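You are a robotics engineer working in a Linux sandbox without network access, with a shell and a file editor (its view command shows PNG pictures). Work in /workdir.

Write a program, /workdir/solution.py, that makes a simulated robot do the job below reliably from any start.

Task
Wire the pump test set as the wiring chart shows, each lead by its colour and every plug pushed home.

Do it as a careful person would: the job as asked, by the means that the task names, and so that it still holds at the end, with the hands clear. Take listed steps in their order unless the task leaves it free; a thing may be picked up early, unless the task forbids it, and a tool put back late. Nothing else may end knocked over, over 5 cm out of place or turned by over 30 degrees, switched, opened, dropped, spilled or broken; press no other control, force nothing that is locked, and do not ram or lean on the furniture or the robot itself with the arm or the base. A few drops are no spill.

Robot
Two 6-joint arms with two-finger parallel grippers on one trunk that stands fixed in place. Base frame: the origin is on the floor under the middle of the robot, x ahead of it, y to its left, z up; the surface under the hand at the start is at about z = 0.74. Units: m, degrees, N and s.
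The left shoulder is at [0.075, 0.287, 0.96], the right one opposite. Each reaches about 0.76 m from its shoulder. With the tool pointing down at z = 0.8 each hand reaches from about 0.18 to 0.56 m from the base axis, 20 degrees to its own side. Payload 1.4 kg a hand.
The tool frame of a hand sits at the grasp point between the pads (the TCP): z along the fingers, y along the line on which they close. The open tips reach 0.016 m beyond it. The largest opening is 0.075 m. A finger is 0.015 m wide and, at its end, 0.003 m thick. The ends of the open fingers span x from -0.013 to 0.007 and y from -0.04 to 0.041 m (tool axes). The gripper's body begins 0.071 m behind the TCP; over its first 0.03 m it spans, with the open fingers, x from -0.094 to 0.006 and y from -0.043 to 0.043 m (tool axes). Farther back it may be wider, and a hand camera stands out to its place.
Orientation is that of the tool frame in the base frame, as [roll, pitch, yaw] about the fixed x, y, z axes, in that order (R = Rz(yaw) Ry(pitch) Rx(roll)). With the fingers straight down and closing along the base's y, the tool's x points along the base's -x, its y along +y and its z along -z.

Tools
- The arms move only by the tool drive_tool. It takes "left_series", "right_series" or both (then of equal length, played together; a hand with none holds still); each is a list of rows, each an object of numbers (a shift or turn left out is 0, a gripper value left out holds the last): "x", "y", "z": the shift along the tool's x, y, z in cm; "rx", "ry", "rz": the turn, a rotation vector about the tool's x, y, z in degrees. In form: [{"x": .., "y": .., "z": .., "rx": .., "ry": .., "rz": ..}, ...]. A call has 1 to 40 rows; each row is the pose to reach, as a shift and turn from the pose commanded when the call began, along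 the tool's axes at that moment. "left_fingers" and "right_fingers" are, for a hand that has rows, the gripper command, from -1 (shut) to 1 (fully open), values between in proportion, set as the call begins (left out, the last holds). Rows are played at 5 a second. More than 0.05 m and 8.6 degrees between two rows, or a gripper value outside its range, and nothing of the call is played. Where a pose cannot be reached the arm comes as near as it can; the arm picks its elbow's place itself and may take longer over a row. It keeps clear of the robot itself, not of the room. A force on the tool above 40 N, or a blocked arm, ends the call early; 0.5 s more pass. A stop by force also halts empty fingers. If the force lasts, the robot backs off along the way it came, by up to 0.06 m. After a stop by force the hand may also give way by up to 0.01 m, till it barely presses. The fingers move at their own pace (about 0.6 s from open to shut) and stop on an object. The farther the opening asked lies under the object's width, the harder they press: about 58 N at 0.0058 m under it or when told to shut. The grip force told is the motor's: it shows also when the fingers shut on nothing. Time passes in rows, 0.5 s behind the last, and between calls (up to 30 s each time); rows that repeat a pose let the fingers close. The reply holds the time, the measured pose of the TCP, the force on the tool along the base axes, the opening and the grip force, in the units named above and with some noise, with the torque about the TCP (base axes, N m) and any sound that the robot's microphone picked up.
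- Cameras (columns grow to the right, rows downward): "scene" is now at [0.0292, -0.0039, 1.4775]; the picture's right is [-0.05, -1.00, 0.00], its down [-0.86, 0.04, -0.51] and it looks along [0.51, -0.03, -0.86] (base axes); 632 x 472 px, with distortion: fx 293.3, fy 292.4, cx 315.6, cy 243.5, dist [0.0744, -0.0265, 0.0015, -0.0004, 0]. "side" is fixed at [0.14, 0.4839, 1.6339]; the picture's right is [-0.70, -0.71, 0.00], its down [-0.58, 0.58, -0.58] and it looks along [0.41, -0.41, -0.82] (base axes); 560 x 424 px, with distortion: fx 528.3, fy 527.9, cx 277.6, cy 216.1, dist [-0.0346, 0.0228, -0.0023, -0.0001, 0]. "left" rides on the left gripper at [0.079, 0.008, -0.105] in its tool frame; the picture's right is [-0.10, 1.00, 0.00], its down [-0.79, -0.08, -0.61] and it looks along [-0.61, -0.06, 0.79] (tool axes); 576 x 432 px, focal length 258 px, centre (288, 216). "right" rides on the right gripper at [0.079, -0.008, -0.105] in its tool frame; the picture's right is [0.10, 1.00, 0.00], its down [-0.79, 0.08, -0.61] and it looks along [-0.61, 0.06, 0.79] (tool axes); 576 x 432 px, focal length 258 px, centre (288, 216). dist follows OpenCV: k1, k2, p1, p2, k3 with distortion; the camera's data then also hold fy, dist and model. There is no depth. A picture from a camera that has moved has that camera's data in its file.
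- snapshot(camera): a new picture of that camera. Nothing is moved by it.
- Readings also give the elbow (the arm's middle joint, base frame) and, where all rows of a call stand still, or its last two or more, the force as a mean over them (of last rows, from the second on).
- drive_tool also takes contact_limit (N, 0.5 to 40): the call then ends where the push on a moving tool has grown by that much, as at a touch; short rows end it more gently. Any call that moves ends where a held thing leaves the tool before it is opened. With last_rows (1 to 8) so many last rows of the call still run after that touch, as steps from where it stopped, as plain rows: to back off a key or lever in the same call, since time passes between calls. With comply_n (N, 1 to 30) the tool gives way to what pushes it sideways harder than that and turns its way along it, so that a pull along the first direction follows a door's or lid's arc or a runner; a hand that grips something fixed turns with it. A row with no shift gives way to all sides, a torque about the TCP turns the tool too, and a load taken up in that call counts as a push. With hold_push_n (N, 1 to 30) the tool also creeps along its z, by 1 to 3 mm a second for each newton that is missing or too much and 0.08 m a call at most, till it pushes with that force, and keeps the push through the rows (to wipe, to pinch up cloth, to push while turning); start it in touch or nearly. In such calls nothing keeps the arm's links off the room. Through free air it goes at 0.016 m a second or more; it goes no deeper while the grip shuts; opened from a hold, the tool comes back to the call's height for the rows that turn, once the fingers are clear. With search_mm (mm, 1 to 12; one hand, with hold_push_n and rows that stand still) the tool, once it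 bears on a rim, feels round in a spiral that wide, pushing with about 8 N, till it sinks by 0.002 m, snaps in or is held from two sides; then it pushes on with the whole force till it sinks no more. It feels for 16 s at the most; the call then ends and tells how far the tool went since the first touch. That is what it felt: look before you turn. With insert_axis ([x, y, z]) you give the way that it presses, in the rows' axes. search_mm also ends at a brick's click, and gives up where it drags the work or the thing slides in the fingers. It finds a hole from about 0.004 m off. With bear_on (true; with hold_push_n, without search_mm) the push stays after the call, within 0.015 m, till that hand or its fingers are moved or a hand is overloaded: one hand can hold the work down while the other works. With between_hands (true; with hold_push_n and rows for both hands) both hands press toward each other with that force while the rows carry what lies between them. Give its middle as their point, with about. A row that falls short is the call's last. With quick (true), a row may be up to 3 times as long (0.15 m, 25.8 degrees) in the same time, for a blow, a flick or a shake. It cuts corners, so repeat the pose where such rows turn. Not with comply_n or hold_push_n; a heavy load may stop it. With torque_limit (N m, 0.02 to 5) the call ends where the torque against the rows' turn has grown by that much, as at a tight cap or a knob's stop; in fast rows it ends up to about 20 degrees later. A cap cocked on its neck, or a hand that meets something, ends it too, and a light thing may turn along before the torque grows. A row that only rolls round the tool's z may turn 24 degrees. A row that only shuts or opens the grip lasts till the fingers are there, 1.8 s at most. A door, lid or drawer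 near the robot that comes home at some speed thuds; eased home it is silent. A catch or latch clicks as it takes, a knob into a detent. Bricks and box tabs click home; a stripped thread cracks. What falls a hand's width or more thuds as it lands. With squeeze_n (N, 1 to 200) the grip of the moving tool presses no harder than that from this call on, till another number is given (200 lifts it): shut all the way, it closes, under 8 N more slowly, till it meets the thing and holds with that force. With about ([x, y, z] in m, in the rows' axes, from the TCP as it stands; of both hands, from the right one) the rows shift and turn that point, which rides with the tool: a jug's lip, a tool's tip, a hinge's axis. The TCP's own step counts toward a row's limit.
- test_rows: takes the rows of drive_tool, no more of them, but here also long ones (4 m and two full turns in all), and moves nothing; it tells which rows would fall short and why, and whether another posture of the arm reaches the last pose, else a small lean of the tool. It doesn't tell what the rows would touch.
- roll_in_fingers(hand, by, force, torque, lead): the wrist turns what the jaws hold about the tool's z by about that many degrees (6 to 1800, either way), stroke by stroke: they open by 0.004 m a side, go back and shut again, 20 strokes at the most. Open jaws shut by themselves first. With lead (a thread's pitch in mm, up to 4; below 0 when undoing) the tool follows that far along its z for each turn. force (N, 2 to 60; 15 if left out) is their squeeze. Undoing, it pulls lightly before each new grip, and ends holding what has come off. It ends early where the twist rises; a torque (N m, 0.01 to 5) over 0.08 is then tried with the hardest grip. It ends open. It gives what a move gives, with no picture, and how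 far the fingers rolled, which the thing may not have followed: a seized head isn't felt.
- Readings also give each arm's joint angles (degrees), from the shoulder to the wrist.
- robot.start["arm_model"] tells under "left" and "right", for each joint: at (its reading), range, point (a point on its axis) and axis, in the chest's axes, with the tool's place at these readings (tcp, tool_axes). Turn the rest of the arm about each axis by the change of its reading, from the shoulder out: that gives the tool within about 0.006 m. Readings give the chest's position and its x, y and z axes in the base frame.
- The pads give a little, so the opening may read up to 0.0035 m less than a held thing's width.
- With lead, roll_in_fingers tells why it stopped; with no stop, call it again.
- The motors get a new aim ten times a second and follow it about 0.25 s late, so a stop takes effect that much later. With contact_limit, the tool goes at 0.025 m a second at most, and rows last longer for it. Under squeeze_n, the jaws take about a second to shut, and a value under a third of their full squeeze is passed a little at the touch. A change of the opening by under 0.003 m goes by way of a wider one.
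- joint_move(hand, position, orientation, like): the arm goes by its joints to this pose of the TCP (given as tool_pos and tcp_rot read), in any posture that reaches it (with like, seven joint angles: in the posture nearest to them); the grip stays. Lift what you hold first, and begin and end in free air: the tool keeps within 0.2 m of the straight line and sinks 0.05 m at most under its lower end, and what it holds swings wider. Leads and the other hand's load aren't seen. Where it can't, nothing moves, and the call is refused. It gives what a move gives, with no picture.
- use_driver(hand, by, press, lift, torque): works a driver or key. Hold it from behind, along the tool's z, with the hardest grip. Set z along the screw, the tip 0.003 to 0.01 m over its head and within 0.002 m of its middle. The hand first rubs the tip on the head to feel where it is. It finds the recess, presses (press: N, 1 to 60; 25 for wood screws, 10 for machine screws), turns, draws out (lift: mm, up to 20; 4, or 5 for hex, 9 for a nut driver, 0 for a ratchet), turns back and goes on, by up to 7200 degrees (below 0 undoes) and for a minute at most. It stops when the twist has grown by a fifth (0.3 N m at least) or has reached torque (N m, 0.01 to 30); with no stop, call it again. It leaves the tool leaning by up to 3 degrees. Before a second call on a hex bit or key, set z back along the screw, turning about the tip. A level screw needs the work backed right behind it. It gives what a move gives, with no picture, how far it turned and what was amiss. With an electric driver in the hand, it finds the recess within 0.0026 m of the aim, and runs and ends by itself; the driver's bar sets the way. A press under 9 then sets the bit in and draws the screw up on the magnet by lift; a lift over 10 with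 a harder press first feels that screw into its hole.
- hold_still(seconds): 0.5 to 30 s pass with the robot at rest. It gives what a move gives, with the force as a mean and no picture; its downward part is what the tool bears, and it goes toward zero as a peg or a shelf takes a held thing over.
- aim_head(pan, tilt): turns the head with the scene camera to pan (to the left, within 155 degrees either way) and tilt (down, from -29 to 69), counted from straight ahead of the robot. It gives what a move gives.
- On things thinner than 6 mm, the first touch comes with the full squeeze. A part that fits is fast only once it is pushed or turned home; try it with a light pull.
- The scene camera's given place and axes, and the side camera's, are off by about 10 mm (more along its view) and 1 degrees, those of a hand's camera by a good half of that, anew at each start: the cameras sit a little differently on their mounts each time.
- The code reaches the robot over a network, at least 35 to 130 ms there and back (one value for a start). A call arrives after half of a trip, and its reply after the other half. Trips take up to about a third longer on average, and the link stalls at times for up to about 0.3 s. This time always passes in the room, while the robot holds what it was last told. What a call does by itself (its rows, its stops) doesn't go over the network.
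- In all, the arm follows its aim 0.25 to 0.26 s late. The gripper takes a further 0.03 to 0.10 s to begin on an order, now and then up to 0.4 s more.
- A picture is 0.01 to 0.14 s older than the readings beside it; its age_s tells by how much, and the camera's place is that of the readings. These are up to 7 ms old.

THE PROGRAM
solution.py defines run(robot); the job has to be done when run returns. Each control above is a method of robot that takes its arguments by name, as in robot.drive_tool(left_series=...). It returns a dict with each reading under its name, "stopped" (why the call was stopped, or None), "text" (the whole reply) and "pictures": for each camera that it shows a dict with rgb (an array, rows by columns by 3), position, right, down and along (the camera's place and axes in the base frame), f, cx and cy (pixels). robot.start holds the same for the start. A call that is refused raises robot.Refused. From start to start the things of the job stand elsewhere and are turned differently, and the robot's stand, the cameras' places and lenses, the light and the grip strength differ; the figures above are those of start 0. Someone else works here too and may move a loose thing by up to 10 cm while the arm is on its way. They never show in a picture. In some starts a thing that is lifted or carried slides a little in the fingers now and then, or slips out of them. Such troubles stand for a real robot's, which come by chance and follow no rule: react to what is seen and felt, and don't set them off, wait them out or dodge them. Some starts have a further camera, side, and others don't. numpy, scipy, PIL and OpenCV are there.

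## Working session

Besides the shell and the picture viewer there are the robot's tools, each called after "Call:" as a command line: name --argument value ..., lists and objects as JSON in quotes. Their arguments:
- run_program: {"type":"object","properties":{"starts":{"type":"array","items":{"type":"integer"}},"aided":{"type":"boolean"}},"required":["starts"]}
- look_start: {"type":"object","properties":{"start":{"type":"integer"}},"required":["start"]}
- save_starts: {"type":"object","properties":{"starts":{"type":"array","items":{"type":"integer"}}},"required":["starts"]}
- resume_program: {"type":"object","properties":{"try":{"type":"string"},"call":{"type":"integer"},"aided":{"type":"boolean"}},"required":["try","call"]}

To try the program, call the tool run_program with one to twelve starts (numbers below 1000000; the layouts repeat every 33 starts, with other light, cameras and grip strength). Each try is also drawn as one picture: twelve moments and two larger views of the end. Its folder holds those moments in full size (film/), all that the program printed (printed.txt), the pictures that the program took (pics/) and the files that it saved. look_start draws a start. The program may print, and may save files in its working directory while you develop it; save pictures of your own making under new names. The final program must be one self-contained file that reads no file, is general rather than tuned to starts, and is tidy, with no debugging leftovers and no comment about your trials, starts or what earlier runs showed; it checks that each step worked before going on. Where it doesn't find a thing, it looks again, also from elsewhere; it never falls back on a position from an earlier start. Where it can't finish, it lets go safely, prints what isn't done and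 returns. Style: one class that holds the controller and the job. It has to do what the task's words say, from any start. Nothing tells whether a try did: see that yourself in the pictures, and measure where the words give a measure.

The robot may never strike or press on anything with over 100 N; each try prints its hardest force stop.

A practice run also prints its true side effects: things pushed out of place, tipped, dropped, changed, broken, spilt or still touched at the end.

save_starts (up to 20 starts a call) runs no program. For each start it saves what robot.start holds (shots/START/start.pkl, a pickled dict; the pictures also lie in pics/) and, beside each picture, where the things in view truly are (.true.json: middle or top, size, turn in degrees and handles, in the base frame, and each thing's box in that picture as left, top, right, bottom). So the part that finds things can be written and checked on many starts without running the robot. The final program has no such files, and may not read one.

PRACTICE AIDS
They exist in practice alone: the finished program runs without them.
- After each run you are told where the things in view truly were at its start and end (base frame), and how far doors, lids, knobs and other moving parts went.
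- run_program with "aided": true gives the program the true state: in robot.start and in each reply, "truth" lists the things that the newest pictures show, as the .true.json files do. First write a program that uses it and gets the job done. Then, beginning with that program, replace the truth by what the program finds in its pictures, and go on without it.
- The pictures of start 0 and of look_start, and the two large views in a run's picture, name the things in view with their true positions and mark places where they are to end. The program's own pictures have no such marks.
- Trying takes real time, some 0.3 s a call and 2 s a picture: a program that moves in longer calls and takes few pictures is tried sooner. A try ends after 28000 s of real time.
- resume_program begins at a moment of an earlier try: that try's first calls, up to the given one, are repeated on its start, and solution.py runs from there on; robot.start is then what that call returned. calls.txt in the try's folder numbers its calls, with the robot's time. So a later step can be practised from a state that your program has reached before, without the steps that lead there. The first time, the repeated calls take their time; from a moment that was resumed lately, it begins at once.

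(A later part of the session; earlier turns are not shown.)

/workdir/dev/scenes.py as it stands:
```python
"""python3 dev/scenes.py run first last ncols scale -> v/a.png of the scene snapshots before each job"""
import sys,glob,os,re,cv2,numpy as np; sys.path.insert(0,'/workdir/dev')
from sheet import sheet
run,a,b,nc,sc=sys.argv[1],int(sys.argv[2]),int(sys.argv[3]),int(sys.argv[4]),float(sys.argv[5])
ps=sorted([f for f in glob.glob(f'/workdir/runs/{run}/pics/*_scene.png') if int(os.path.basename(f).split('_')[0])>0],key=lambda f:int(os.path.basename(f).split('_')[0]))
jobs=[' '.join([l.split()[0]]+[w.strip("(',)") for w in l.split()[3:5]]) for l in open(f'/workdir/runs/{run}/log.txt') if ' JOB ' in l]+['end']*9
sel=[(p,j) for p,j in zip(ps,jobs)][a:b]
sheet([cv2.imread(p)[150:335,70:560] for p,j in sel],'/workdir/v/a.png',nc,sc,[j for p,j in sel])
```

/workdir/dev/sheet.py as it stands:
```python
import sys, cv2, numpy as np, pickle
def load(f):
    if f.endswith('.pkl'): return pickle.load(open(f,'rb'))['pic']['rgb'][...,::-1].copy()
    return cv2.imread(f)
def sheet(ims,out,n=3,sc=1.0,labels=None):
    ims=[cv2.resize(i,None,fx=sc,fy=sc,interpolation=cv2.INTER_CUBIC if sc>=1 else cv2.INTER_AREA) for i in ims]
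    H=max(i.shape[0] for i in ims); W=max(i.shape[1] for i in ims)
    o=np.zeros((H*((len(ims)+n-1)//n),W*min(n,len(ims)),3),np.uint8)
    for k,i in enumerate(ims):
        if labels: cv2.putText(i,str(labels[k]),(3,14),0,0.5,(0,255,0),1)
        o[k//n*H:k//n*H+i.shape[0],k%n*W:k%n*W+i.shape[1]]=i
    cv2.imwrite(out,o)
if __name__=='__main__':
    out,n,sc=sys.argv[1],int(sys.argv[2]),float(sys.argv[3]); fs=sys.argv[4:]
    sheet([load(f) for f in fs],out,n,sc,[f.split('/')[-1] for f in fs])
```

```bash
cd /workdir; grep -E "JOB|survey|laid|>>|HOLD|RELEASE" runs/031_start22/log.txt | awk '$1>=30 && $1<=790' | sed 's/turn=0 //; s/tilt=37 //; s/lean=0 //; s/roll=0 //; s/ p-\?0.0//g' | cut -c1-210 | sed -n '1,200p' | grep -E "blue" ; grep -E "JOB|survey|laid|>>|HOLD|RELEASE" runs/031_start18/log.txt | awk '$1>=30 && $1<=640' | sed 's/turn=0 //; s/tilt=37 //; s/lean=0 //; s/roll=0 //; s/ p-\?0.0//g' | cut -c1-250 | grep black;  python3 dev/scenes.py 031_start22 7 23 4 0.7
```

```text
 34 t134 survey 24 red[264 -136 y-90]1.61 red[267 342 y90]1.57 blue[231 -232 y-93]1.70 blue[253 247 y87]1.65 brown[381 205 y90]1.55 brown[382 -279 y-89]1.36 yellow[311 148 y94]1.70 yellow[341 -333 y-84]1.54 bla
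 67 t183 JOB ('blue', 'draw') [230.9 -231.9 745.7 y-92.8] right lay turn=180 tilt=10 cost=8
 96 t235 survey 5 blue[297 -482 y-111]1.61 blue[258 -15 y105]1.60
201 t471 survey 13 red[296 512 y89]1.57 red[267 32 y-97]1.52 black[403 30 y-83]1.55 black[355 509 y88]1.33 brown[364 15 y86]1.60 brown[336 -461 y-88]1.57 blue[300 -608 y-118]1.62 blue[276 -150 y113]1.57 yellow[
464 t872 JOB ('blue', 1) [299.6 -608.4 747.7 y-118.3] MOTO V right direct cost=0
469 t886   >> Setback: the blue plug is not as planned
475 t897 survey 5 blue[254 -55 y121]1.63 blue[467 -465 y-88]1.59
543 t1002 JOB ('blue', 0) [254.1 -55.5 745.6 y120.6] CONT V right direct cost=0
582 t1062 survey 3 blue[465 -415 y-82]1.55
583 t1062 JOB ('blue', 'last') [464.5 -414.7 744.2 y-81.7] MOTO V right lay turn=15 tilt=10 lean=22 cost=43
624 t1113   >> Setback: the fingers did not come down beside the blue plug.
626 t1114 JOB ('blue', 'last') [485.8 -402.4 741.7 y-68.0] MOTO V right lay turn=15 tilt=10 lean=22 cost=55
666 t1157   >> Setback: the fingers did not come down beside the blue plug.
668 t1158 JOB ('blue', 'last') [499.4 -393.6 740.7 y-52.2] MOTO V right lay tilt=10 lean=22 cost=60
672 t1167   >> Setback: the blue plug is not as planned
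674 t1170 JOB ('blue', 'last') [502.6 -397.7 735.9 y-49.1] MOTO V right lay tilt=10 lean=15 cost=60
679 t1180   >> Setback: the blue plug is not as planned
681 t1182 JOB ('blue', 'last') [501.3 -397.2 736.4 y-46.4] MOTO V right lay tilt=10 lean=22 cost=58
714 t1221   >> Setback: the fingers did not come down beside the blue plug.
716 t1222 JOB ('blue', 'last') [506.1 -380.5 737.6 y-36.7] MOTO V right lay tilt=10 lean=22 cost=71
750 t1261   >> Setback: the fingers did not come down beside the blue plug.
752 t1262 JOB ('blue', 'last') [502.8 -375.9 735.2 y-36.3] MOTO V right lay turn=15 tilt=10 lean=22 cost=88
779 t1297 survey 3 blue[387 -406 y-53]1.59
780 t1297 JOB ('blue', 'last') [386.7 -406.3 743.9 y-52.9] MOTO V right direct cost=0
 34 t128 survey 24 black[355 -124 y-100]1.62 black[435 348 y79]1.32 brown[435 262 y88]1.56 brown[434 -216 y-93]1.53 red[261 243 y95]1.65 red[342 -221 y-64]1.54 blue[236 117 y121]1.69 blue[296 -346 y-87]1.54 yellow[451 179 y76]1.55 yellow[340 -289 y-1
 95 t228 JOB ('black', 'draw') [434.9 347.7 743.3 y78.6] left lay lean=-15 cost=6
122 t280 survey 5 black[365 46 y-82]1.55 black[308 524 y91]1.46
200 t481 survey 14 red[336 64 y-84]1.58 red[325 537 y107]1.55 black[306 526 y91]1.62 black[365 46 y-82]1.57 blue[301 -222 y-93]1.64 blue[321 254 y97]1.59 brown[354 -450 y-91]1.58 brown[423 22 y83]1.53 yellow[441 14 y69]1.60 yellow[394 -462 y-86]1.51
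238 t564 survey 8 black[305 526 y92]1.59 black[365 46 y-82]1.56 red[352 -168 y-74]1.59 red[337 310 y88]1.56
301 t778 survey 24 red[353 48 y-87]1.60 red[353 529 y89]1.56 brown[353 -450 y-90]1.56 brown[424 21 y83]1.53 blue[308 -465 y-106]1.62 blue[330 16 y93]1.60 yellow[440 14 y70]1.58 yellow[392 -462 y-87]1.55 black[352 259 y-89]1.51 black[352 694 y175]0.97
581 t1222 JOB ('black', 1) [351.8 694.0 746.2 y175.3] ARRA _ left lay turn=180 tilt=10 cost=32
588 t1238 survey 3 black[319 617 y84]1.47
589 t1238 JOB ('black', 1) [319.4 616.5 741.2 y83.7] ARRA _ left direct cost=0
638 t1311 survey 3 black[369 129 y-24]1.53
639 t1311 JOB ('black', 'last') [369.4 129.2 741.0 y-24.4] CONT P- left direct cost=0
```

View /workdir/v/a.png

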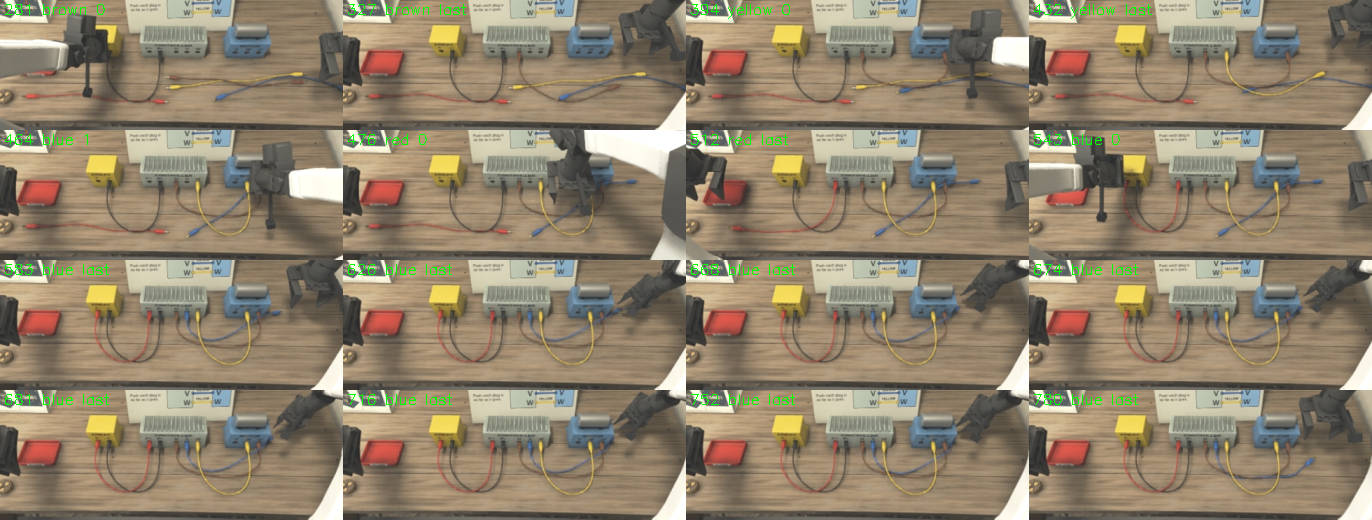

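```bash
cd /workdir && echo "{}" > v/drop.txt && ./build.sh && wc -l src/*.py dev/wrap.py && cat build.sh && cat dev/wrap.py
```

```text
1606 solution.py
  196 src/p1_head.py
  225 src/p2_arm.py
  257 src/p3_see.py
  218 src/p4_plugs.py
  617 src/p5_job.py
   93 dev/wrap.py
 1606 total
#!/bin/bash
cd /workdir; cat src/p*.py > v/final.py
if [ "$1" = final ]; then cp v/final.py solution.py; else cat v/final.py dev/wrap.py > solution.py; fi
python3 -m py_compile solution.py && wc -l solution.py


# ======================= development logging =======================
import pickle, time, os
try: DROP = eval(open('/workdir/v/drop.txt').read()).get(int(os.getcwd().split('start')[-1]), [])
except Exception as e: print('no drop', e, os.getcwd()); DROP = []
np.set_printoptions(precision=4, suppress=True, linewidth=200)
_Base = Wiring
def _p(T): return f"[{T[0,3]*1e3:.1f} {T[1,3]*1e3:.1f} {T[2,3]*1e3:.1f} y{heading(T):.1f} p{np.degrees(np.arcsin(T[2,0])):.1f}]"
class Wiring(_Base):
    def __init__(s, robot):
        s.f = open('log.txt', 'w'); s.n = 0; s.calls = 0; s.stage = ''
        super().__init__(robot)
    def log(s, *a): print(f"{s.calls:3d} t{s.reply['time_s']:.0f}", *a, file=s.f, flush=True)
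    def __setattr__(s, k, v):
        object.__setattr__(s, k, v)
        if k in ('debug4', 'debug7'):
            view, r = v; plug = k == 'debug4'
            s.log('     see' if plug else '     pan', s.n, None if r.pose is None else _p(r.pose), 'in tool', None if r.pose is None else ((inv(view.tool) @ r.pose)[:3, 3] * 1000).round(1), f'{r.sharp:.2f} {r.tinted:.2f}' if plug else f'{r.clear:.2f}')
            if plug:
                m = s.plug_marks(view, r.pose[None]); px = m.pixels[0]; ok = np.sum(sample(view.grain, m.pixels) * m.grain, 2)[0] > .3; vis = sample(view.free, m.pixels)[0] > .5
            else:
                px, n, rr, found, vis, sw = s.debug; ok = found & (np.abs(rr) < .9)
            lo = np.clip(px.min(0) - 25, 0, [560, 420]).astype(int); hi = np.clip(px.max(0) + 25, lo + 8, [576, 432]).astype(int)
            sc = min(2.5, 300 / max(hi - lo)); im = np.clip((view.rgb[..., ::-1] / 255) ** .7 * 270, 0, 255).astype(np.uint8)
            z = cv2.resize(im[lo[1]:hi[1], lo[0]:hi[0]], None, fx=sc, fy=sc, interpolation=cv2.INTER_CUBIC)
            for p, f, vv in zip(px, ok, vis):
                cv2.circle(z, tuple(((p - lo + .5) * sc).astype(int).tolist()), 0, (255, 128, 0) if not vv else (0, 255, 0) if f else (0, 0, 255), -1)
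            cv2.imwrite(f"{'o' if plug else 'p'}{s.n:03d}.png", z)
        if k == 'debug8': s.log('  inspect', *v)
        if k == 'debug5': s.log('     landed', (v[0] * 1000).round(1), 'shift', (v[1] * 1000).round(1), 'tips', round(s.fingertip_level(s.pose(s.hand), s.gap(s.hand)), 4), s.reply[s.hand + '_force'])
        if k == 'debug6': s.log('     depth', v[0], round(v[1] * 1000, 1), (v[2] * 1000).round(1), s.reply[s.hand + '_force'], [(*t[:3], t[4]) for t in s.true(s.stage, True)])
    def true(s, colour, held=False, r=None):
        t = [t for t in (r or s.reply).get('truth') or [] if t['name'] == colour + ' plug']
        if held: t = sorted(t, key=lambda t: norm(t['centre'] - s.pose(s.hand)[:3, 3]))[:1]
        return [(*t['centre'], t['yaw'], t['tilt']) for t in t]
    def play(s, hand, steps, **o):
        super().play(hand, steps, **o); s.calls += 1; r = s.reply
        if r['stopped'] or r.get('heard'): s.log('     !!', (r['stopped'] or '')[:70], r.get('heard'), r[hand + '_force'])
        if 'reach' in r['text'] or 'short' in r['text']: s.log('     text', [l[:150] for l in r['text'].split(chr(10)) if 'reach' in l or 'short' in l])
        if hand + '_fingers' in o and r[hand + '_finger_force'] > 5: s.log('     gap', r[hand + '_finger_gap'], r[hand + '_finger_force'])
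    def settle(s, hand, target, tol, point=(0, 0, 0)):
        c = s.calls; super().settle(hand, target, tol, point); e = inv(s.pose(hand)) @ target
        if s.calls - c > 5: s.log('     settle', s.calls - c, round(norm(carry(e, point) - point) * 1000, 1), np.degrees(untwist(e)[3:]).round(1))
    def look(s, hand):
        r = s.robot.snapshot(camera=hand); s.calls += 1; s.n = s.calls; pic = r['pictures'][hand]
        pickle.dump(dict(pic={k: v for k, v in pic.items() if k != 'rgb'}, read={k: v for k, v in s.reply.items() if k not in ('pictures', 'truth', 'arm_model')}, truth=r.get('truth'),
                         state=s.state, mount=s.arms[hand].mount, hand=hand, stage=s.stage), open(f'm{s.n:03d}.pickle', 'wb'))
        return s.make_view(hand, pic, s.gap(hand))
    def survey(s, *a, **k):
        s.stage = 'survey'; c = s.calls; old = list(s.plugs); super().survey(*a, **k)
        if s.calls > c: s.log('survey', s.calls - c, *[f'{p.colour}[{p.pose[0,3]*1e3:.0f} {p.pose[1,3]*1e3:.0f} y{heading(p.pose):.0f}]{p.clear:.2f}' for p in s.plugs if not any(p is o for o in old)])
    def find_boxes(s):
        super().find_boxes(); s.log('boxes', s.state[12:], [b.labels for b in s.boxes.values()])
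    def carry_out(s, job):
        s.robot.snapshot(camera='scene'); s.calls += 1
        g = job.grasp; s.hand = g.hand; s.stage = job.plug.colour
        s.log('JOB', job.name, _p(job.plug.pose), *((job.socket.box.name[:4], job.socket.label) if job.socket else ()), g.hand, 'direct' if g.direct else 'lay', f'turn={g.turn} tilt={g.tilt} lean={g.lean} roll={g.roll} cost={g.cost:.0f}')
        super().carry_out(job)
    def clear_hand(s, hand):
        super().clear_hand(hand); s.log('  done', sum(x.done for x in s.sockets))
    def look_down(s, *a):
        v = super().look_down(*a); return v
    def pull_apart(s, hand):
        s.log('HOLD', hand); super().pull_apart(hand); s.log('RELEASE', hand); s.hand = hand
    def reseat(s, k):
        s.log('RESEAT', k.colour, k.box.name, k.out); s.stage = k.colour; s.hand = min((*s.insertion_roll(h, k), h) for h in HANDS)[2]; super().reseat(k)
    def haul_in(s, k):
        s.log('HAUL', k.colour, k.box.name); s.stage = k.colour; s.hand = min((*s.insertion_roll(h, k), h) for h in HANDS)[2]; super().haul_in(k)
    def insert(s, hand, k, grip, roll):
        if len(s.open_sockets(k.colour)) == 1 and k.colour in DROP:
            DROP.remove(k.colour); s.log('DROP', k.colour); face, _ = s.face()
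            y = [s.socket_pose(o)[1, 3] for o in s.sockets if o.colour == k.colour and o.done][0]
            s.move(hand, hand_frame((face - .2, y + .2 * SIDE[hand], .86), 40 * SIDE[hand], tilt=20), hand_frame((face - .285, y + .1 * SIDE[hand], .8), 40 * SIDE[hand], tilt=0)); s.set_gap(hand, .04)
            s.robot.hold_still(seconds=2); s.calls += 1; return
        super().insert(hand, k, grip, roll)
    def approach(s, p, g):
        r = super().approach(p, g)
        if not r: s.log('  >> Setback: the', p.colour, 'plug is not as planned')
        return r
    def lay_down(s, g, wish):
        r = super().lay_down(g, wish); s.log('  laid', _p(r), 'wish', _p(wish)); return r
_print = print
def run(robot):
    w = Wiring(robot)
    def print_(*a, **k):
        if 'file' in k or not str(a[0]).startswith('Setback'): _print(*a, **k)
        if 'file' not in k: w.log('  >>', *a)
    globals()['print'] = print_
    try: w.work()
    finally:
        _print('calls', w.calls, 'done', sum(x.done for x in w.sockets), 'cpu', round(time.process_time()))
        robot.snapshot(camera='scene')
```

```bash
cd /workdir && cat src/p5_job.py
```

```text
    # ------------------------------------------------------------------ surveying

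    def socket_pose(self, socket):
        return self.box_pose(socket.box) @ frame((0, socket.y, 0))

    def open_sockets(self, colour):
        return [socket for socket in self.sockets if socket.colour == colour and not socket.done]

    def find_boxes(self):
        """Calibrate both cameras, find the three boxes, and learn which socket is which."""
        spots = (("left", 0.26, "ARRAY"), ("left", 0.03, "CONTROLLER"),
                 ("right", -0.29, "MOTOR"), ("right", -0.06, "CONTROLLER"))
        for again, (x, shift) in enumerate(((0.38, 0), (0.35, 0.06), (0.35, -0.06), (0.38, 0.12),
                                            (0.38, -0.12))):
            for hand, y, expected in spots:
                self.attempt(self.travel, hand, hand_frame((x, y + shift, 0.88), tilt=48))
                view, arm = self.look(hand), self.arms[hand]
                if arm.mount is arm.told_mount and not self.calibrate(view):
                    continue
                self.place(view)
                for name in PANELS if again else [expected]:
                    if name not in self.boxes:
                        self.find_panel(view, name)
                for box in self.boxes.values():
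                    self.learn_panel(view, box)
            if len(self.boxes) == len(PANELS) and all(
                    arm.mount is not arm.told_mount for arm in self.arms.values()):
                break
        else:
            raise Setback("the boxes were not all found")
        for colour, ends in CHART.items():
            for name, label in ends:
                box = self.boxes[name]
                self.sockets.append(Record(colour=colour, box=box, label=label, done=False, out=0,
                                           y=PANELS[name][1][box.labels.index(label)]))

    def face(self):
        """The x of the controller's panel, and the y that parts the two groups of leads."""
        pose = self.box_pose(self.boxes["CONTROLLER"])
        inner = {side: [side * self.socket_pose(socket)[1, 3] for socket in self.sockets
                        if socket.box.name == "CONTROLLER" and self.side(socket.colour) == side]
                 for side in (1, -1)}
        return pose[0, 3], (min(inner[1]) - min(inner[-1])) / 2

    def side(self, colour):
        """1 for a lead that leaves the controller to the left, -1 for one to the right."""
        ys = {name == "CONTROLLER": self.box_pose(self.boxes[name])[1, 3] for name, _ in CHART[colour]}
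        return 1 if ys[False] > ys[True] else -1

    def loose(self, colour):
        """The known loose plugs of a lead, from the middle of the bench outward."""
        return sorted((plug for plug in self.plugs if plug.colour == colour),
                      key=lambda plug: self.side(colour) * plug.pose[1, 3])

    def look_from(self, hand, pose):
        """A view with open fingers from a tool pose, or from as near to it as the hand gets."""
        self.set_gap(hand, FULL_GAP)
        self.attempt(self.travel, hand, self.within_reach(hand, pose))
        return self.look(hand)

    def look_down(self, hand, x, y, yaw=0):
        """Look at the bench from above, and note where it is bare."""
        view = self.look_from(hand, hand_frame((x, y, 0.9), yaw))
        for box in self.boxes.values() if not any(socket.done for socket in self.sockets) else ():
            self.learn_panel(view, box)
        for pose, low, high in self.blocks():
            self.blank(view, carry(pose, corners(np.subtract(low, 0.003), np.add(high, 0.003))))
        pixels, shown = self.bench_pixels(view)
        foreign = ramp(norm(self.off_wood(view), axis=2), 0.12, 0.2)
        self.clutter[shown] = sample(foreign, pixels)[shown]
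        return view

    def survey(self, colours, hints=(), yaw=0, thorough=False):
        """Find the loose plugs of these colours: near the hints first, then all over the bench."""
        (face, divide), side = self.face(), self.side(colours[0])
        rounds = ((0.06, 0.07), (0.18, 0.07), (0.1, 0.45)), ((0.18, 0.27), (0.06, 0.27))
        spots = [(side, np.clip(x + 0.03, face - 0.18, face - 0.06), y) for x, y in hints]
        spots += [(half, face - back, divide + half * out)
                  for places in rounds for half in (side, -side) for back, out in places]
        for half, x, y in spots:
            wanted = [colour for colour in colours if len(self.open_sockets(colour)) > sum(
                plug.clear > CERTAIN for plug in self.loose(colour))]
            if not wanted and not thorough:
                return
            hand = HANDS[half < 0] if HANDS[half < 0] in self.hands else self.hands[0]
            if SIDE[hand] * (y - divide) > -0.1 or len(self.hands) == 2:
                view = self.look_down(hand, x, y, yaw)
                for colour in wanted:
                    self.note_plugs(colour, self.find_plugs(view, colour))

    def forget(self, *colours):
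        self.plugs = [plug for plug in self.plugs if plug.colour not in colours]

    def note_plugs(self, colour, found):
        """Keep the clearest sightings of a colour, one for each of its loose plugs."""
        def near(plug, others, distance):
            return sum(other.colour == colour and norm(middle(other.pose) - middle(plug.pose)) < distance
                       for other in others)

        kept = []
        for plug in found:
            plug.clear -= 0.15 * max(0, near(plug, self.ghosts, 0.025) - 1)
            plug.clear -= sum(norm(middle(plug.pose) - self.socket_pose(socket)[:3, 3]) > LEAD
                              for socket in self.sockets if socket.colour == colour and socket.done)
        for plug in sorted(found + self.loose(colour), key=lambda plug: -plug.clear):
            if plug.clear > LIKELY and not near(plug, kept, 0.06):
                kept.append(plug)
        self.forget(colour)
        self.plugs += kept[:len(self.open_sockets(colour))]

    # ------------------------------------------------------------------ planning

    def grasp_pose(self, turn=0, roll=0, tilt=TILT):
        """The tool's pose in a lying plug's frame, with the fingertips on the bench."""
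        reach = OVERHANG - 0.009 if tilt == TILT else BODY / 2
        pose = frame((-reach, 0, 0), turn, roll) @ hand_frame((-0.009 * tilt / TILT, 0, 0), tilt=tilt)
        drop = self.fingertip_level(pose, 2 * PLUG_RADIUS) + PLUG_RADIUS
        return frame(carry(frame(yaw=turn), (0, drop * np.tan(np.radians(roll)), -drop))) @ pose

    def insertion_roll(self, hand, socket):
        """The best roll about the pin for pushing a plug home with this hand: (cost, roll)."""
        options, grasp = [], self.grasp_pose()
        for roll in np.array([0, -10, -20, -30, 10]) * SIDE[hand]:
            home = self.socket_pose(socket) @ frame(roll=roll)
            angles, margin = self.inverse(hand, home @ grasp)
            pressed = self.pressing(hand, angles, inv(grasp)[:3, 3], 30 * home[:3, 0])
            margin = min(margin, self.margin(hand, pressed) + 3,
                         self.inverse(hand, raised(home @ grasp, 0.03, 0.05), angles)[1])
            options.append((abs(roll) / 5 + max(0, 12 - margin) + 100 * (margin < 3), roll))
        return min(options)

    def awkwardness(self, hand, pose):
        """What it costs to come down to a tool pose, by the room and the joints' margin."""
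        poses = [raised(pose, height) for height in (0, 0.02, 0.04, 0.06)]
        room = self.clearances(poses, self.hand_points(PICK_GAP)).min()
        margin = min(self.inverse(hand, pose)[1] for pose in poses[::3]) if room > 0.003 else 0
        across = 150 * max(0, -SIDE[hand] * pose[1, 3] - 0.12)
        return max(0, 18 - 1500 * room) + max(0, 10 - margin) + across if margin > 2 else np.inf

    def choose_grasp(self, job):
        """The cheapest hand and grasp for a job; with some, the plug can only be laid elsewhere."""
        options, best = [], None
        lying = frame((*job.plug.pose[:2, 3], TABLE + PLUG_RADIUS), heading(job.plug.pose))
        for hand in self.hands:
            if job.socket:
                onward, roll = self.insertion_roll(hand, job.socket)
            else:
                onward, roll = 60 * (SIDE[hand] != self.side(job.plug.colour)), 0
            for tilt, lean, turn in product((TILT, 10), (0, -8, 8, -15, 15, -22, 22), (0, -15, 15, 180)):
                direct = bool(job.socket) and tilt == TILT and turn != 180 and abs(lean) < 10 and onward < 100
                kinds = (job.name, hand, direct), (job.name, hand, tilt, turn)
                cost = abs(lean) / 4 + (lean / 10) ** 2 + min(abs(turn), 30) / 4
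                cost += 4 * ((tilt == TILT) == (turn == 180)) + sum(self.trouble[kind] for kind in kinds)
                options.append(Record(hand=hand, direct=direct, turn=turn, tilt=tilt, lean=lean, roll=roll,
                                      kinds=kinds, cost=cost + (25 if job.socket and not direct else onward)))
        for option in sorted(options, key=lambda option: option.cost):
            if best and best.cost <= option.cost:
                break
            option.pose = self.grasp_pose(option.turn, option.lean, option.tilt)
            option.cost += self.awkwardness(option.hand, lying @ option.pose)
            if option.cost < (best.cost if best else np.inf):
                best = option
        return best

    def resting_place(self, grasp, wish):
        """A bare place near a wished one where a plug can be laid down and taken up again."""
        face, options = self.face()[0], []
        patch = np.mgrid[-0.07:0.03:0.003, -0.024:0.025:0.003, 0:1].reshape(3, -1).T
        facing = heading(wish) if abs(heading(wish)) < 100 else np.sign(heading(wish)) * 90
        for back, shift, ease in product(np.arange(0.07, 0.215, 0.01), np.arange(-0.15, 0.151, 0.015),
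                                         (1, 1.25, 0.75, 0.5, 0)):
            pose = frame((face - back, wish[1, 3] + shift, TABLE + PLUG_RADIUS), facing * ease)
            cells = (carry(pose, patch) - BENCH[0, 0])[None, :, 1::-1] / CELL
            cost = ((face - back - wish[0, 3]) / 0.03) ** 2 + 200 * abs(shift) + 15 * abs(1 - ease)
            cost += 500 * max(0, face - 0.215 - carry(pose, (-0.045, 0, 0))[0])
            options.append((cost + 100 * sample(self.clutter, cells).mean(), pose))
        held, best = self.grasp_pose(180 * (grasp.turn == 180), 0, grasp.tilt), (np.inf, None)
        for cost, pose in sorted(options, key=lambda option: option[0]):
            if cost >= best[0]:
                break
            cost += self.awkwardness(grasp.hand, pose @ held) + min(
                self.awkwardness(hand, pose @ self.grasp_pose()) for hand in HANDS)
            if cost < best[0]:
                best = cost, pose
        if best[1] is None:
            raise Setback("there is no place to lay the plug down")
        return best[1], best[1] @ held

    def drawn_out(self, colour, x):
        """Where the outer plug of a lead lies when all of the lead is on its own side."""
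        side = self.side(colour)
        return frame((x, self.face()[1] + side * (LEAD + 0.005), 0), side * 90)

    def jobs(self, colour):
        """What could be done next with a lead; the lowest rank is the most pressing.

        A finished lead loops over the bench, and a plug lifted from under the loop would hook it.
        So each lead is first drawn out to its own side. Then the leads are plugged in one by one,
        those near the boxes first, and the controller's end before the other, unless the other
        lies so far out that it would be dragged through the things there.
        """
        (face, divide), side, plugs = self.face(), self.side(colour), self.loose(colour)
        sockets = sorted(self.open_sockets(colour), key=lambda socket: socket.box.name != "CONTROLLER")
        if not plugs:
            return
        if len(sockets) == 1:
            yield Record(rank=-30, plug=plugs[0], socket=sockets[0], name=(colour, "last"))
            return
        ends = [0, 1] if len(plugs) == 2 else [int(side * plugs[0].pose[1, 0] > 0)]
        x, draws = plugs[0].pose[0, 3], self.draws.count(colour)
        rank = -20 if draws > 1 and self.draws[-1] == colour else 100 * (face - x)
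        first = side * (plugs[-1].pose[1, 3] - divide) > LEAD + 0.08
        for end, plug in zip(ends, plugs):
            yield Record(rank=rank + 25 * (end != first), plug=plug, socket=sockets[end], name=(colour, end))
        lacking = min(end * (LEAD - 0.02) - side * (plug.pose[1, 3] - divide) for end, plug in zip(ends, plugs))
        if ends[-1] and lacking > 0.025 and draws < 4:
            yield Record(rank=-9 - 30 * (face - x), plug=plugs[-1], socket=None, name=(colour, "draw"),
                         wish=self.drawn_out(colour, x))

    def next_job(self, jobs):
        """The most pressing of these jobs that can be done, with its grasp, or None."""
        best = None
        for job in jobs:
            job.rank += self.trouble[job.name]
        for job in sorted(jobs, key=lambda job: job.rank):
            if best and best.rank <= job.rank:
                break
            job.grasp = self.choose_grasp(job)
            job.rank += job.grasp.cost / 5 if job.grasp else np.inf
            if job.rank < (best.rank if best else np.inf):
                best = job
        return best

    # ------------------------------------------------------------------ handling

    def land(self, hand, level):
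        """Lower the fingertips to the bench, expected at that level; tells if they rest on it."""
        def above():
            return self.fingertip_level(self.pose(hand), self.gap(hand)) - level

        for drop in [np.clip(above() - 0.002, 0.0035, 0.05)] + [0.0035] * 10:
            pose = self.pose(hand)
            rows = self.path([pose, raised(pose, -drop)], 0.14)
            self.play(hand, [inv(pose) @ row for row in rows], contact_limit=15)
            if self.reply[hand + "_force"][2] > 4.5 or self.reply["stopped"]:
                return True
            if above() < -0.016:
                self.settle(hand, raised(self.pose(hand), -above()), 0.001)
                return False
        raise Setback(f"the {hand} hand did not get down to the bench")

    def learn_bench(self, hand, plug):
        """Improve the calibration by fingertips that rest on the bench beside a plug."""
        def height(state):
            pose = self.correction(hand, self.angles(hand), state) @ self.read_pose(hand)
            return np.array([self.fingertip_level(pose, self.gap(hand)) - TABLE])

        seen = inv(self.pose(hand)) @ plug.pose
        self.learn(hand, 0.002 ** 2, height)
        plug.pose = frame((self.pose(hand) @ seen)[:3, 3], heading(self.pose(hand) @ seen))

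    def straddle(self, plug, grasp):
        """Set the open fingers down on both sides of a plug, again if they are too far off."""
        def offset():
< truncated lines 266-327 >
...place near a wished one; gives where that is."""
        place, pose = self.resting_place(grasp, wish)
        self.travel(grasp.hand, raised(pose, 0.055))
        self.move(grasp.hand, raised(pose, 0.02), pace=0.5)
        self.land(grasp.hand, TABLE + 0.005)
        return place

    def clear_hand(self, hand):
        """Set down what is held, open the fingers and rise clear of the leads."""
        if self.holding(hand) and self.fingertip_level(self.pose(hand), 0) > TABLE + 0.015:
            self.attempt(self.land, hand, TABLE + 0.005)
        self.set_gap(hand, max(self.gap(hand), PICK_GAP))
        pose = self.pose(hand)
        if pose[2, 3] < TABLE + 0.07:
            self.move(hand, raised(pose, TABLE + 0.085 - pose[2, 3]))

    # ------------------------------------------------------------------ plugging in

    def see_panel(self, view, box, panel=None):
        """A panel behind the plugs in it: searched for, or followed from a pose that is known."""
        for socket in self.sockets:
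            if socket.done and socket.box is box:
                pose = self.box_pose(box) if panel is None else panel
                self.blank(view, carry(pose @ frame((0, socket.y, 0)), corners(*PLUG_BLOCK)))
        if panel is None:
            panel = self.learn_panel(view, box)
            self.debug7 = view, Record(pose=panel, clear=self.debug2[1])
            return panel
        seen, _, share = self.fit_panel(view, box, panel, doubt(3, 1), reaches=(6, 4, 3, 2, 1.5, 1.5))
        self.debug7 = view, Record(pose=seen, clear=share)
        return seen if share > 0.5 else panel

    def wiggle(self, hand, tip, panel, force, lean):
        """Push or pull a plug along its pin, leaning to all sides in turn so that it does not jam.

        A pushed plug buckles up or down in the fingers, so the first lean is against that.
        """
        step = 0.004 * np.sign(force)
        lean *= 1 if carry(inv(panel) @ self.pose(hand), tip)[2] < -0.0005 else -1
        stages = [(step, force, *sideways) for sideways in ((0, lean), (5, 0), (0, -lean), (-5, 0))]
        self.push(hand, tip, panel, stages + [(step / 2, 0, 0, 0)])
        self.debug6 = force, carry(inv(panel) @ self.pose(hand), tip)[0], carry(inv(panel) @ self.pose(hand), tip)[2:]

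    def press_home(self, hand, tip, panel, heard):
        """Push a pin that has found its hole on, harder and harder; tells if it snapped home."""
        for force, lean, least in SHOVES:
            if "snap" not in self.sounds[heard:] and carry(inv(panel) @ self.pose(hand), tip)[0] > least:
                self.wiggle(hand, tip, panel, force, lean)
        if "snap" in self.sounds[heard:]:
            self.wiggle(hand, tip, panel, 20, 5)
        return "snap" in self.sounds[heard:]

    def leave_socket(self, hand):
        self.set_gap(hand, PICK_GAP)
        self.move(hand, raised(self.pose(hand), 0.02, 0.008), raised(self.pose(hand), 0.05, 0.03))

    def insert(self, hand, socket, grip, roll):
        """Bring a held plug to its socket and push it in until it snaps home."""
        def aim(standoff, side=0.0, up=0.0):
            return panel @ frame((-PIN - standoff, socket.y + side, up), roll=roll) @ inv(grip)

        def tip():
            return carry(grip, (PIN, 0, 0))

        def depth():
            return carry(inv(panel) @ self.pose(hand), tip())[0]

        def watch(known):
            if not self.holding(hand):
                raise Setback(f"the {socket.colour} plug slipped out of the fingers")
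            view = self.look(hand)
            seen = self.follow_grip(view, socket.colour, grip, inv(grasp) @ frame((0, 0, height)))
            self.blank(view, carry(view.tool @ seen, corners(*PLUG_BLOCK)))
            return self.see_panel(view, socket.box, known), seen

        grasp, heard = self.grasp_pose(), len(self.sounds)
        height = np.clip(carry(grasp @ grip, GRIP_POINT)[2], -0.006, 0.001) - 0.001
        for standoff, side, up in ((0.035, 0, 0.08), (0.06, 0.03, 0.09), (0.06, -0.03, 0.06)):
            panel = self.box_pose(socket.box)
            self.travel(hand, aim(standoff, side, up), tip()[None])
            panel, grip = watch(None)
            if panel is not None:
                break
        else:
            raise Setback(f"the {socket.box.name} panel was not recognised")
        self.move(hand, aim(0.02, up=0.02))
        for side, up in np.array(FEELING) / 1000:
            self.settle(hand, aim(0.01), 0.003, tip())
            panel, grip = watch(panel)
            self.debug6 = 'grip', (grasp @ grip)[0, 3], np.array([height])
            if not -0.009 < (grasp @ grip)[0, 3] < 0.011:
                break
            self.settle(hand, aim(0.006, side, up), 0.0012, tip())
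            self.debug6 = 'before', depth(), carry(inv(panel) @ self.pose(hand), tip())[1:] - [socket.y, 0]
            self.push(hand, tip(), panel, [(advance, force, 0, 0) for advance, force in PROBE], 0.6)
            self.debug6 = 'felt', depth(), carry(inv(panel) @ self.pose(hand), tip())[1:] - [socket.y, 0]
            if self.press_home(hand, tip(), panel, heard):
                socket.done, socket.out = True, 0
                return self.leave_socket(hand)
            if depth() < 0.007:
                # The pin stands on the panel, which tells where along the line of sight it is.
                height += 0.25 * np.clip(depth() - 0.0015, -0.01, 0.004)
            else:
                self.wiggle(hand, tip(), panel, -8, 7)
            if depth() > 0.007:
                # The pin is wedged in its hole; a new grip takes the strain off it.
                socket.done = True
                self.leave_socket(hand)
                self.inspect(socket.box)
                return socket.done and self.reseat(socket)
            back = max(depth(), 0) + 0.012
            self.push(hand, tip(), panel, ((-back / 2, -8, 0, 0), (-back, 0, 0, 0)))
        self.move(hand, aim(0.035, up=0.03))
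        raise Setback(f"the {socket.colour} plug did not go into its socket")

    def inspect(self, box):
        """See from above how far each plug stands out of a box; a socket without one is open again."""
        x, y, _ = self.box_pose(box)[:3, 3]
        checks = [Record(socket=socket, seen=False, outs=[])
                  for socket in self.sockets if socket.box is box and socket.done]
        for back, shift in ((0.075, 0), (0.06, 0.05), (0.09, -0.05)):
            doubtful = [check for check in checks if not check.outs or np.mean(check.outs) > 0.0015]
            if not doubtful:
                break
            view = self.look_from(HANDS[int(y < self.face()[1])],
                                  hand_frame((x - back, y + shift, 0.9), tilt=10))
            panel = self.spot_panel(view, box)
            for check in doubtful:
                home = (panel[0] if panel else self.box_pose(box)) @ frame((0, check.socket.y, 0))
                found = self.match_plug(view, self.cues(view, check.socket.colour), home,
                                        doubt((8, 1, 0.5) if panel else 8, (20, 2, 2)), [np.eye(4)], [0], 0.016)
                self.debug4 = view, found
                self.debug8 = check.socket.colour, bool(panel), ((inv(home) @ found.pose)[:3, 3] * 1000).round(1)
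                if found.clear > FAINT + 0.2:
                    check.seen = True
                    check.outs += [-(inv(home) @ found.pose)[0, 3]] if panel else []
        for check in checks:
            check.socket.done, check.socket.out = check.seen, np.mean(check.outs or 0)

    def take_hold(self, socket):
        """Grip a plug that is in its socket: (hand, the pin's tip in the tool frame, panel)."""
        _, roll, hand = min((*self.insertion_roll(hand, socket), hand) for hand in HANDS)
        grasp = self.grasp_pose()
        held = frame((-socket.out, socket.y, 0), roll=roll) @ grasp
        self.set_gap(hand, PICK_GAP)
        self.travel(hand, raised(self.box_pose(socket.box) @ held, 0.07, 0.04))
        panel = self.see_panel(self.look(hand), socket.box)
        if panel is None:
            raise Setback(f"the {socket.box.name} panel was not recognised")
        self.settle(hand, raised(panel @ held, 0.022, 0.008), 0.002)
        panel = self.see_panel(self.look(hand), socket.box, panel)
        self.settle(hand, panel @ held, 0.0015)
        self.set_gap(hand, 0)
        if not GRIP_GAPS[0] < self.gap(hand) < GRIP_GAPS[1]:
            self.leave_socket(hand)
            raise Setback(f"the fingers did not close on the {socket.colour} plug alone")
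        return hand, carry(inv(grasp), (PIN, 0, 0)), panel

    def reseat(self, socket):
        """Push a plug home that stands partly out of its socket."""
        hand, tip, panel = self.take_hold(socket)
        self.press_home(hand, tip, panel, len(self.sounds))
        self.leave_socket(hand)

    def haul_in(self, socket):
        """Unplug a lead whose loose end is lost, lift all of it clear, and lay it out anew."""
        (face, divide), side = self.face(), self.side(socket.colour)
        hand, tip, panel = self.take_hold(socket)
        for _ in range(7):
            self.push(hand, tip, panel, [(-0.003, -4, 0, 0.5)] * 2)
            self.debug6 = 'pull', carry(inv(panel) @ self.pose(hand), tip)[0], carry(inv(panel) @ self.pose(hand), tip)[2:]
            if carry(inv(panel) @ self.pose(hand), tip)[0] < 0:
                break
        else:
            self.leave_socket(hand)
            raise Setback(f"the {socket.colour} plug did not come out of its socket")
        socket.done, x, y = False, face - 0.17, self.pose(hand)[1, 3]
        way = [hand_frame((x, y, z), tilt=tilt) for z, tilt in ((1, 50), (1.25, 80))]
        way += [hand_frame((x, divide + side * out, z), side * yaw, tilt=tilt)
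                for out, z, yaw, tilt in ((0.1, 1.25, 0, 80), (0.33, 1.12, 20, 65), (0.42, 0.95, 50, 45))]
        self.forget(socket.colour)
        self.attempt(self.move, hand, *way)
        self.attempt(self.lay_down, Record(hand=hand, turn=0, tilt=TILT), self.drawn_out(socket.colour, x))
        self.clear_hand(hand)

    # ------------------------------------------------------------------ the job

    def attempt(self, step, *arguments):
        """Carry out a step and give its result, or say why it failed and give False."""
        try:
            return step(*arguments)
        except Setback as setback:
            print(f"Setback: {setback}.")
            return False

    def carry_out(self, job):
        """Take a plug to its socket or to a better place, and find what is then loose of its lead."""
        plug, grasp, colour, hand = job.plug, job.grasp, job.plug.colour, job.grasp.hand
        others = [other.pose[:2, 3] for other in self.loose(colour) if other is not plug]
        grip = self.attempt(self.pick, plug, grasp)
        self.trouble[job.name] += 3 if grip is None else 9
        if grip is False:
            self.trouble.update(dict(zip(grasp.kinds, (7, 5))))
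        elif grip is not None and grasp.direct:
            self.attempt(self.insert, hand, job.socket, grip, grasp.roll)
        done, laid = bool(job.socket) and job.socket.done, False
        for wish in (plug.pose if job.socket else job.wish, plug.pose):
            if laid is False and self.holding(hand) and not done:
                laid = self.attempt(self.lay_down, grasp, wish)
        if laid is not False and not job.socket:
            if colour in self.draws and len(self.hands) == 2 and SIDE[hand] == self.side(colour):
                self.pull_apart(hand)
            self.draws.append(colour)
        self.attempt(self.clear_hand, hand)
        place = self.socket_pose(job.socket) if done else plug.pose if laid is False else laid
        reach = 0.36 if done else 0.46
        hints = [(x, np.clip(y, place[1, 3] - reach, place[1, 3] + reach)) for x, y in others]
        self.survey([colour], ([] if done else [middle(place)[:2]]) + hints)

    def pull_apart(self, hand):
        """While a hand holds a lead that was dragged before, draw those of the other side off it."""
        colours = [colour for colour in CHART
                   if self.side(colour) != SIDE[hand] and len(self.open_sockets(colour)) == 2]
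        if colours:
            self.hands = (HANDS[hand == "left"],)
            self.forget(*colours)
            self.survey(colours)
            self.draw_out(colours)
            self.hands = HANDS

    def draw_out(self, colours):
        """Draw these leads out to their own sides; tells if any was handled."""
        for count in range(2 * len(colours) + 1):
            job = self.next_job([job for colour in colours for job in self.jobs(colour) if not job.socket])
            if not job:
                break
            self.carry_out(job)
        return count > 0

    def plug_in(self):
        """Do one job after another; where none is left but a socket is open, search anew."""
        searches = [-20, 20, 0]
        for _ in range(30):
            missing = [colour for colour in CHART if self.open_sockets(colour)]
            job = self.next_job([job for colour in missing for job in self.jobs(colour)])
            if job:
                self.carry_out(job)
            elif missing and searches:
                self.forget(*missing)
                self.survey(missing, yaw=searches.pop())
            else:
                break

    def wire(self):
        self.find_boxes()
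        self.survey(list(CHART), thorough=True)
        for _ in range(3):
            if self.draw_out(list(CHART)):
                self.forget(*CHART)
                self.survey(list(CHART))
        for allowed in (0.0017, 0.0023, 0.003, None):
            self.plug_in()
            lost = [socket for socket in self.sockets if socket.done and self.open_sockets(socket.colour)]
            for box in self.boxes.values():
                self.inspect(box)
            faults = [socket for socket in self.sockets if not socket.done or socket.out > (allowed or 0.003)]
            if not faults or not allowed:
                return not faults
            for socket in lost:
                if socket.done:
                    self.attempt(self.haul_in, socket)
            for socket in faults:
                if socket.done:
                    self.attempt(self.reseat, socket)

    def work(self):
        finished, self.hands = self.attempt(self.wire), HANDS
        for step, hand in product((self.clear_hand, self.park), HANDS):
            self.attempt(step, hand)
        if finished:
            print("All five leads are plugged in as the chart shows.")
        elif not self.sockets:
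            print("Not done: no lead is plugged in.")
        for socket in self.sockets:
            if not finished and (not socket.done or socket.out > 0.003):
                label = socket.label.replace("*", "+").replace("_", "-")
                print(f"Not done: the {socket.colour} plug is not home in {socket.box.name} {label}.")


def run(robot):
    Wiring(robot).work()
```

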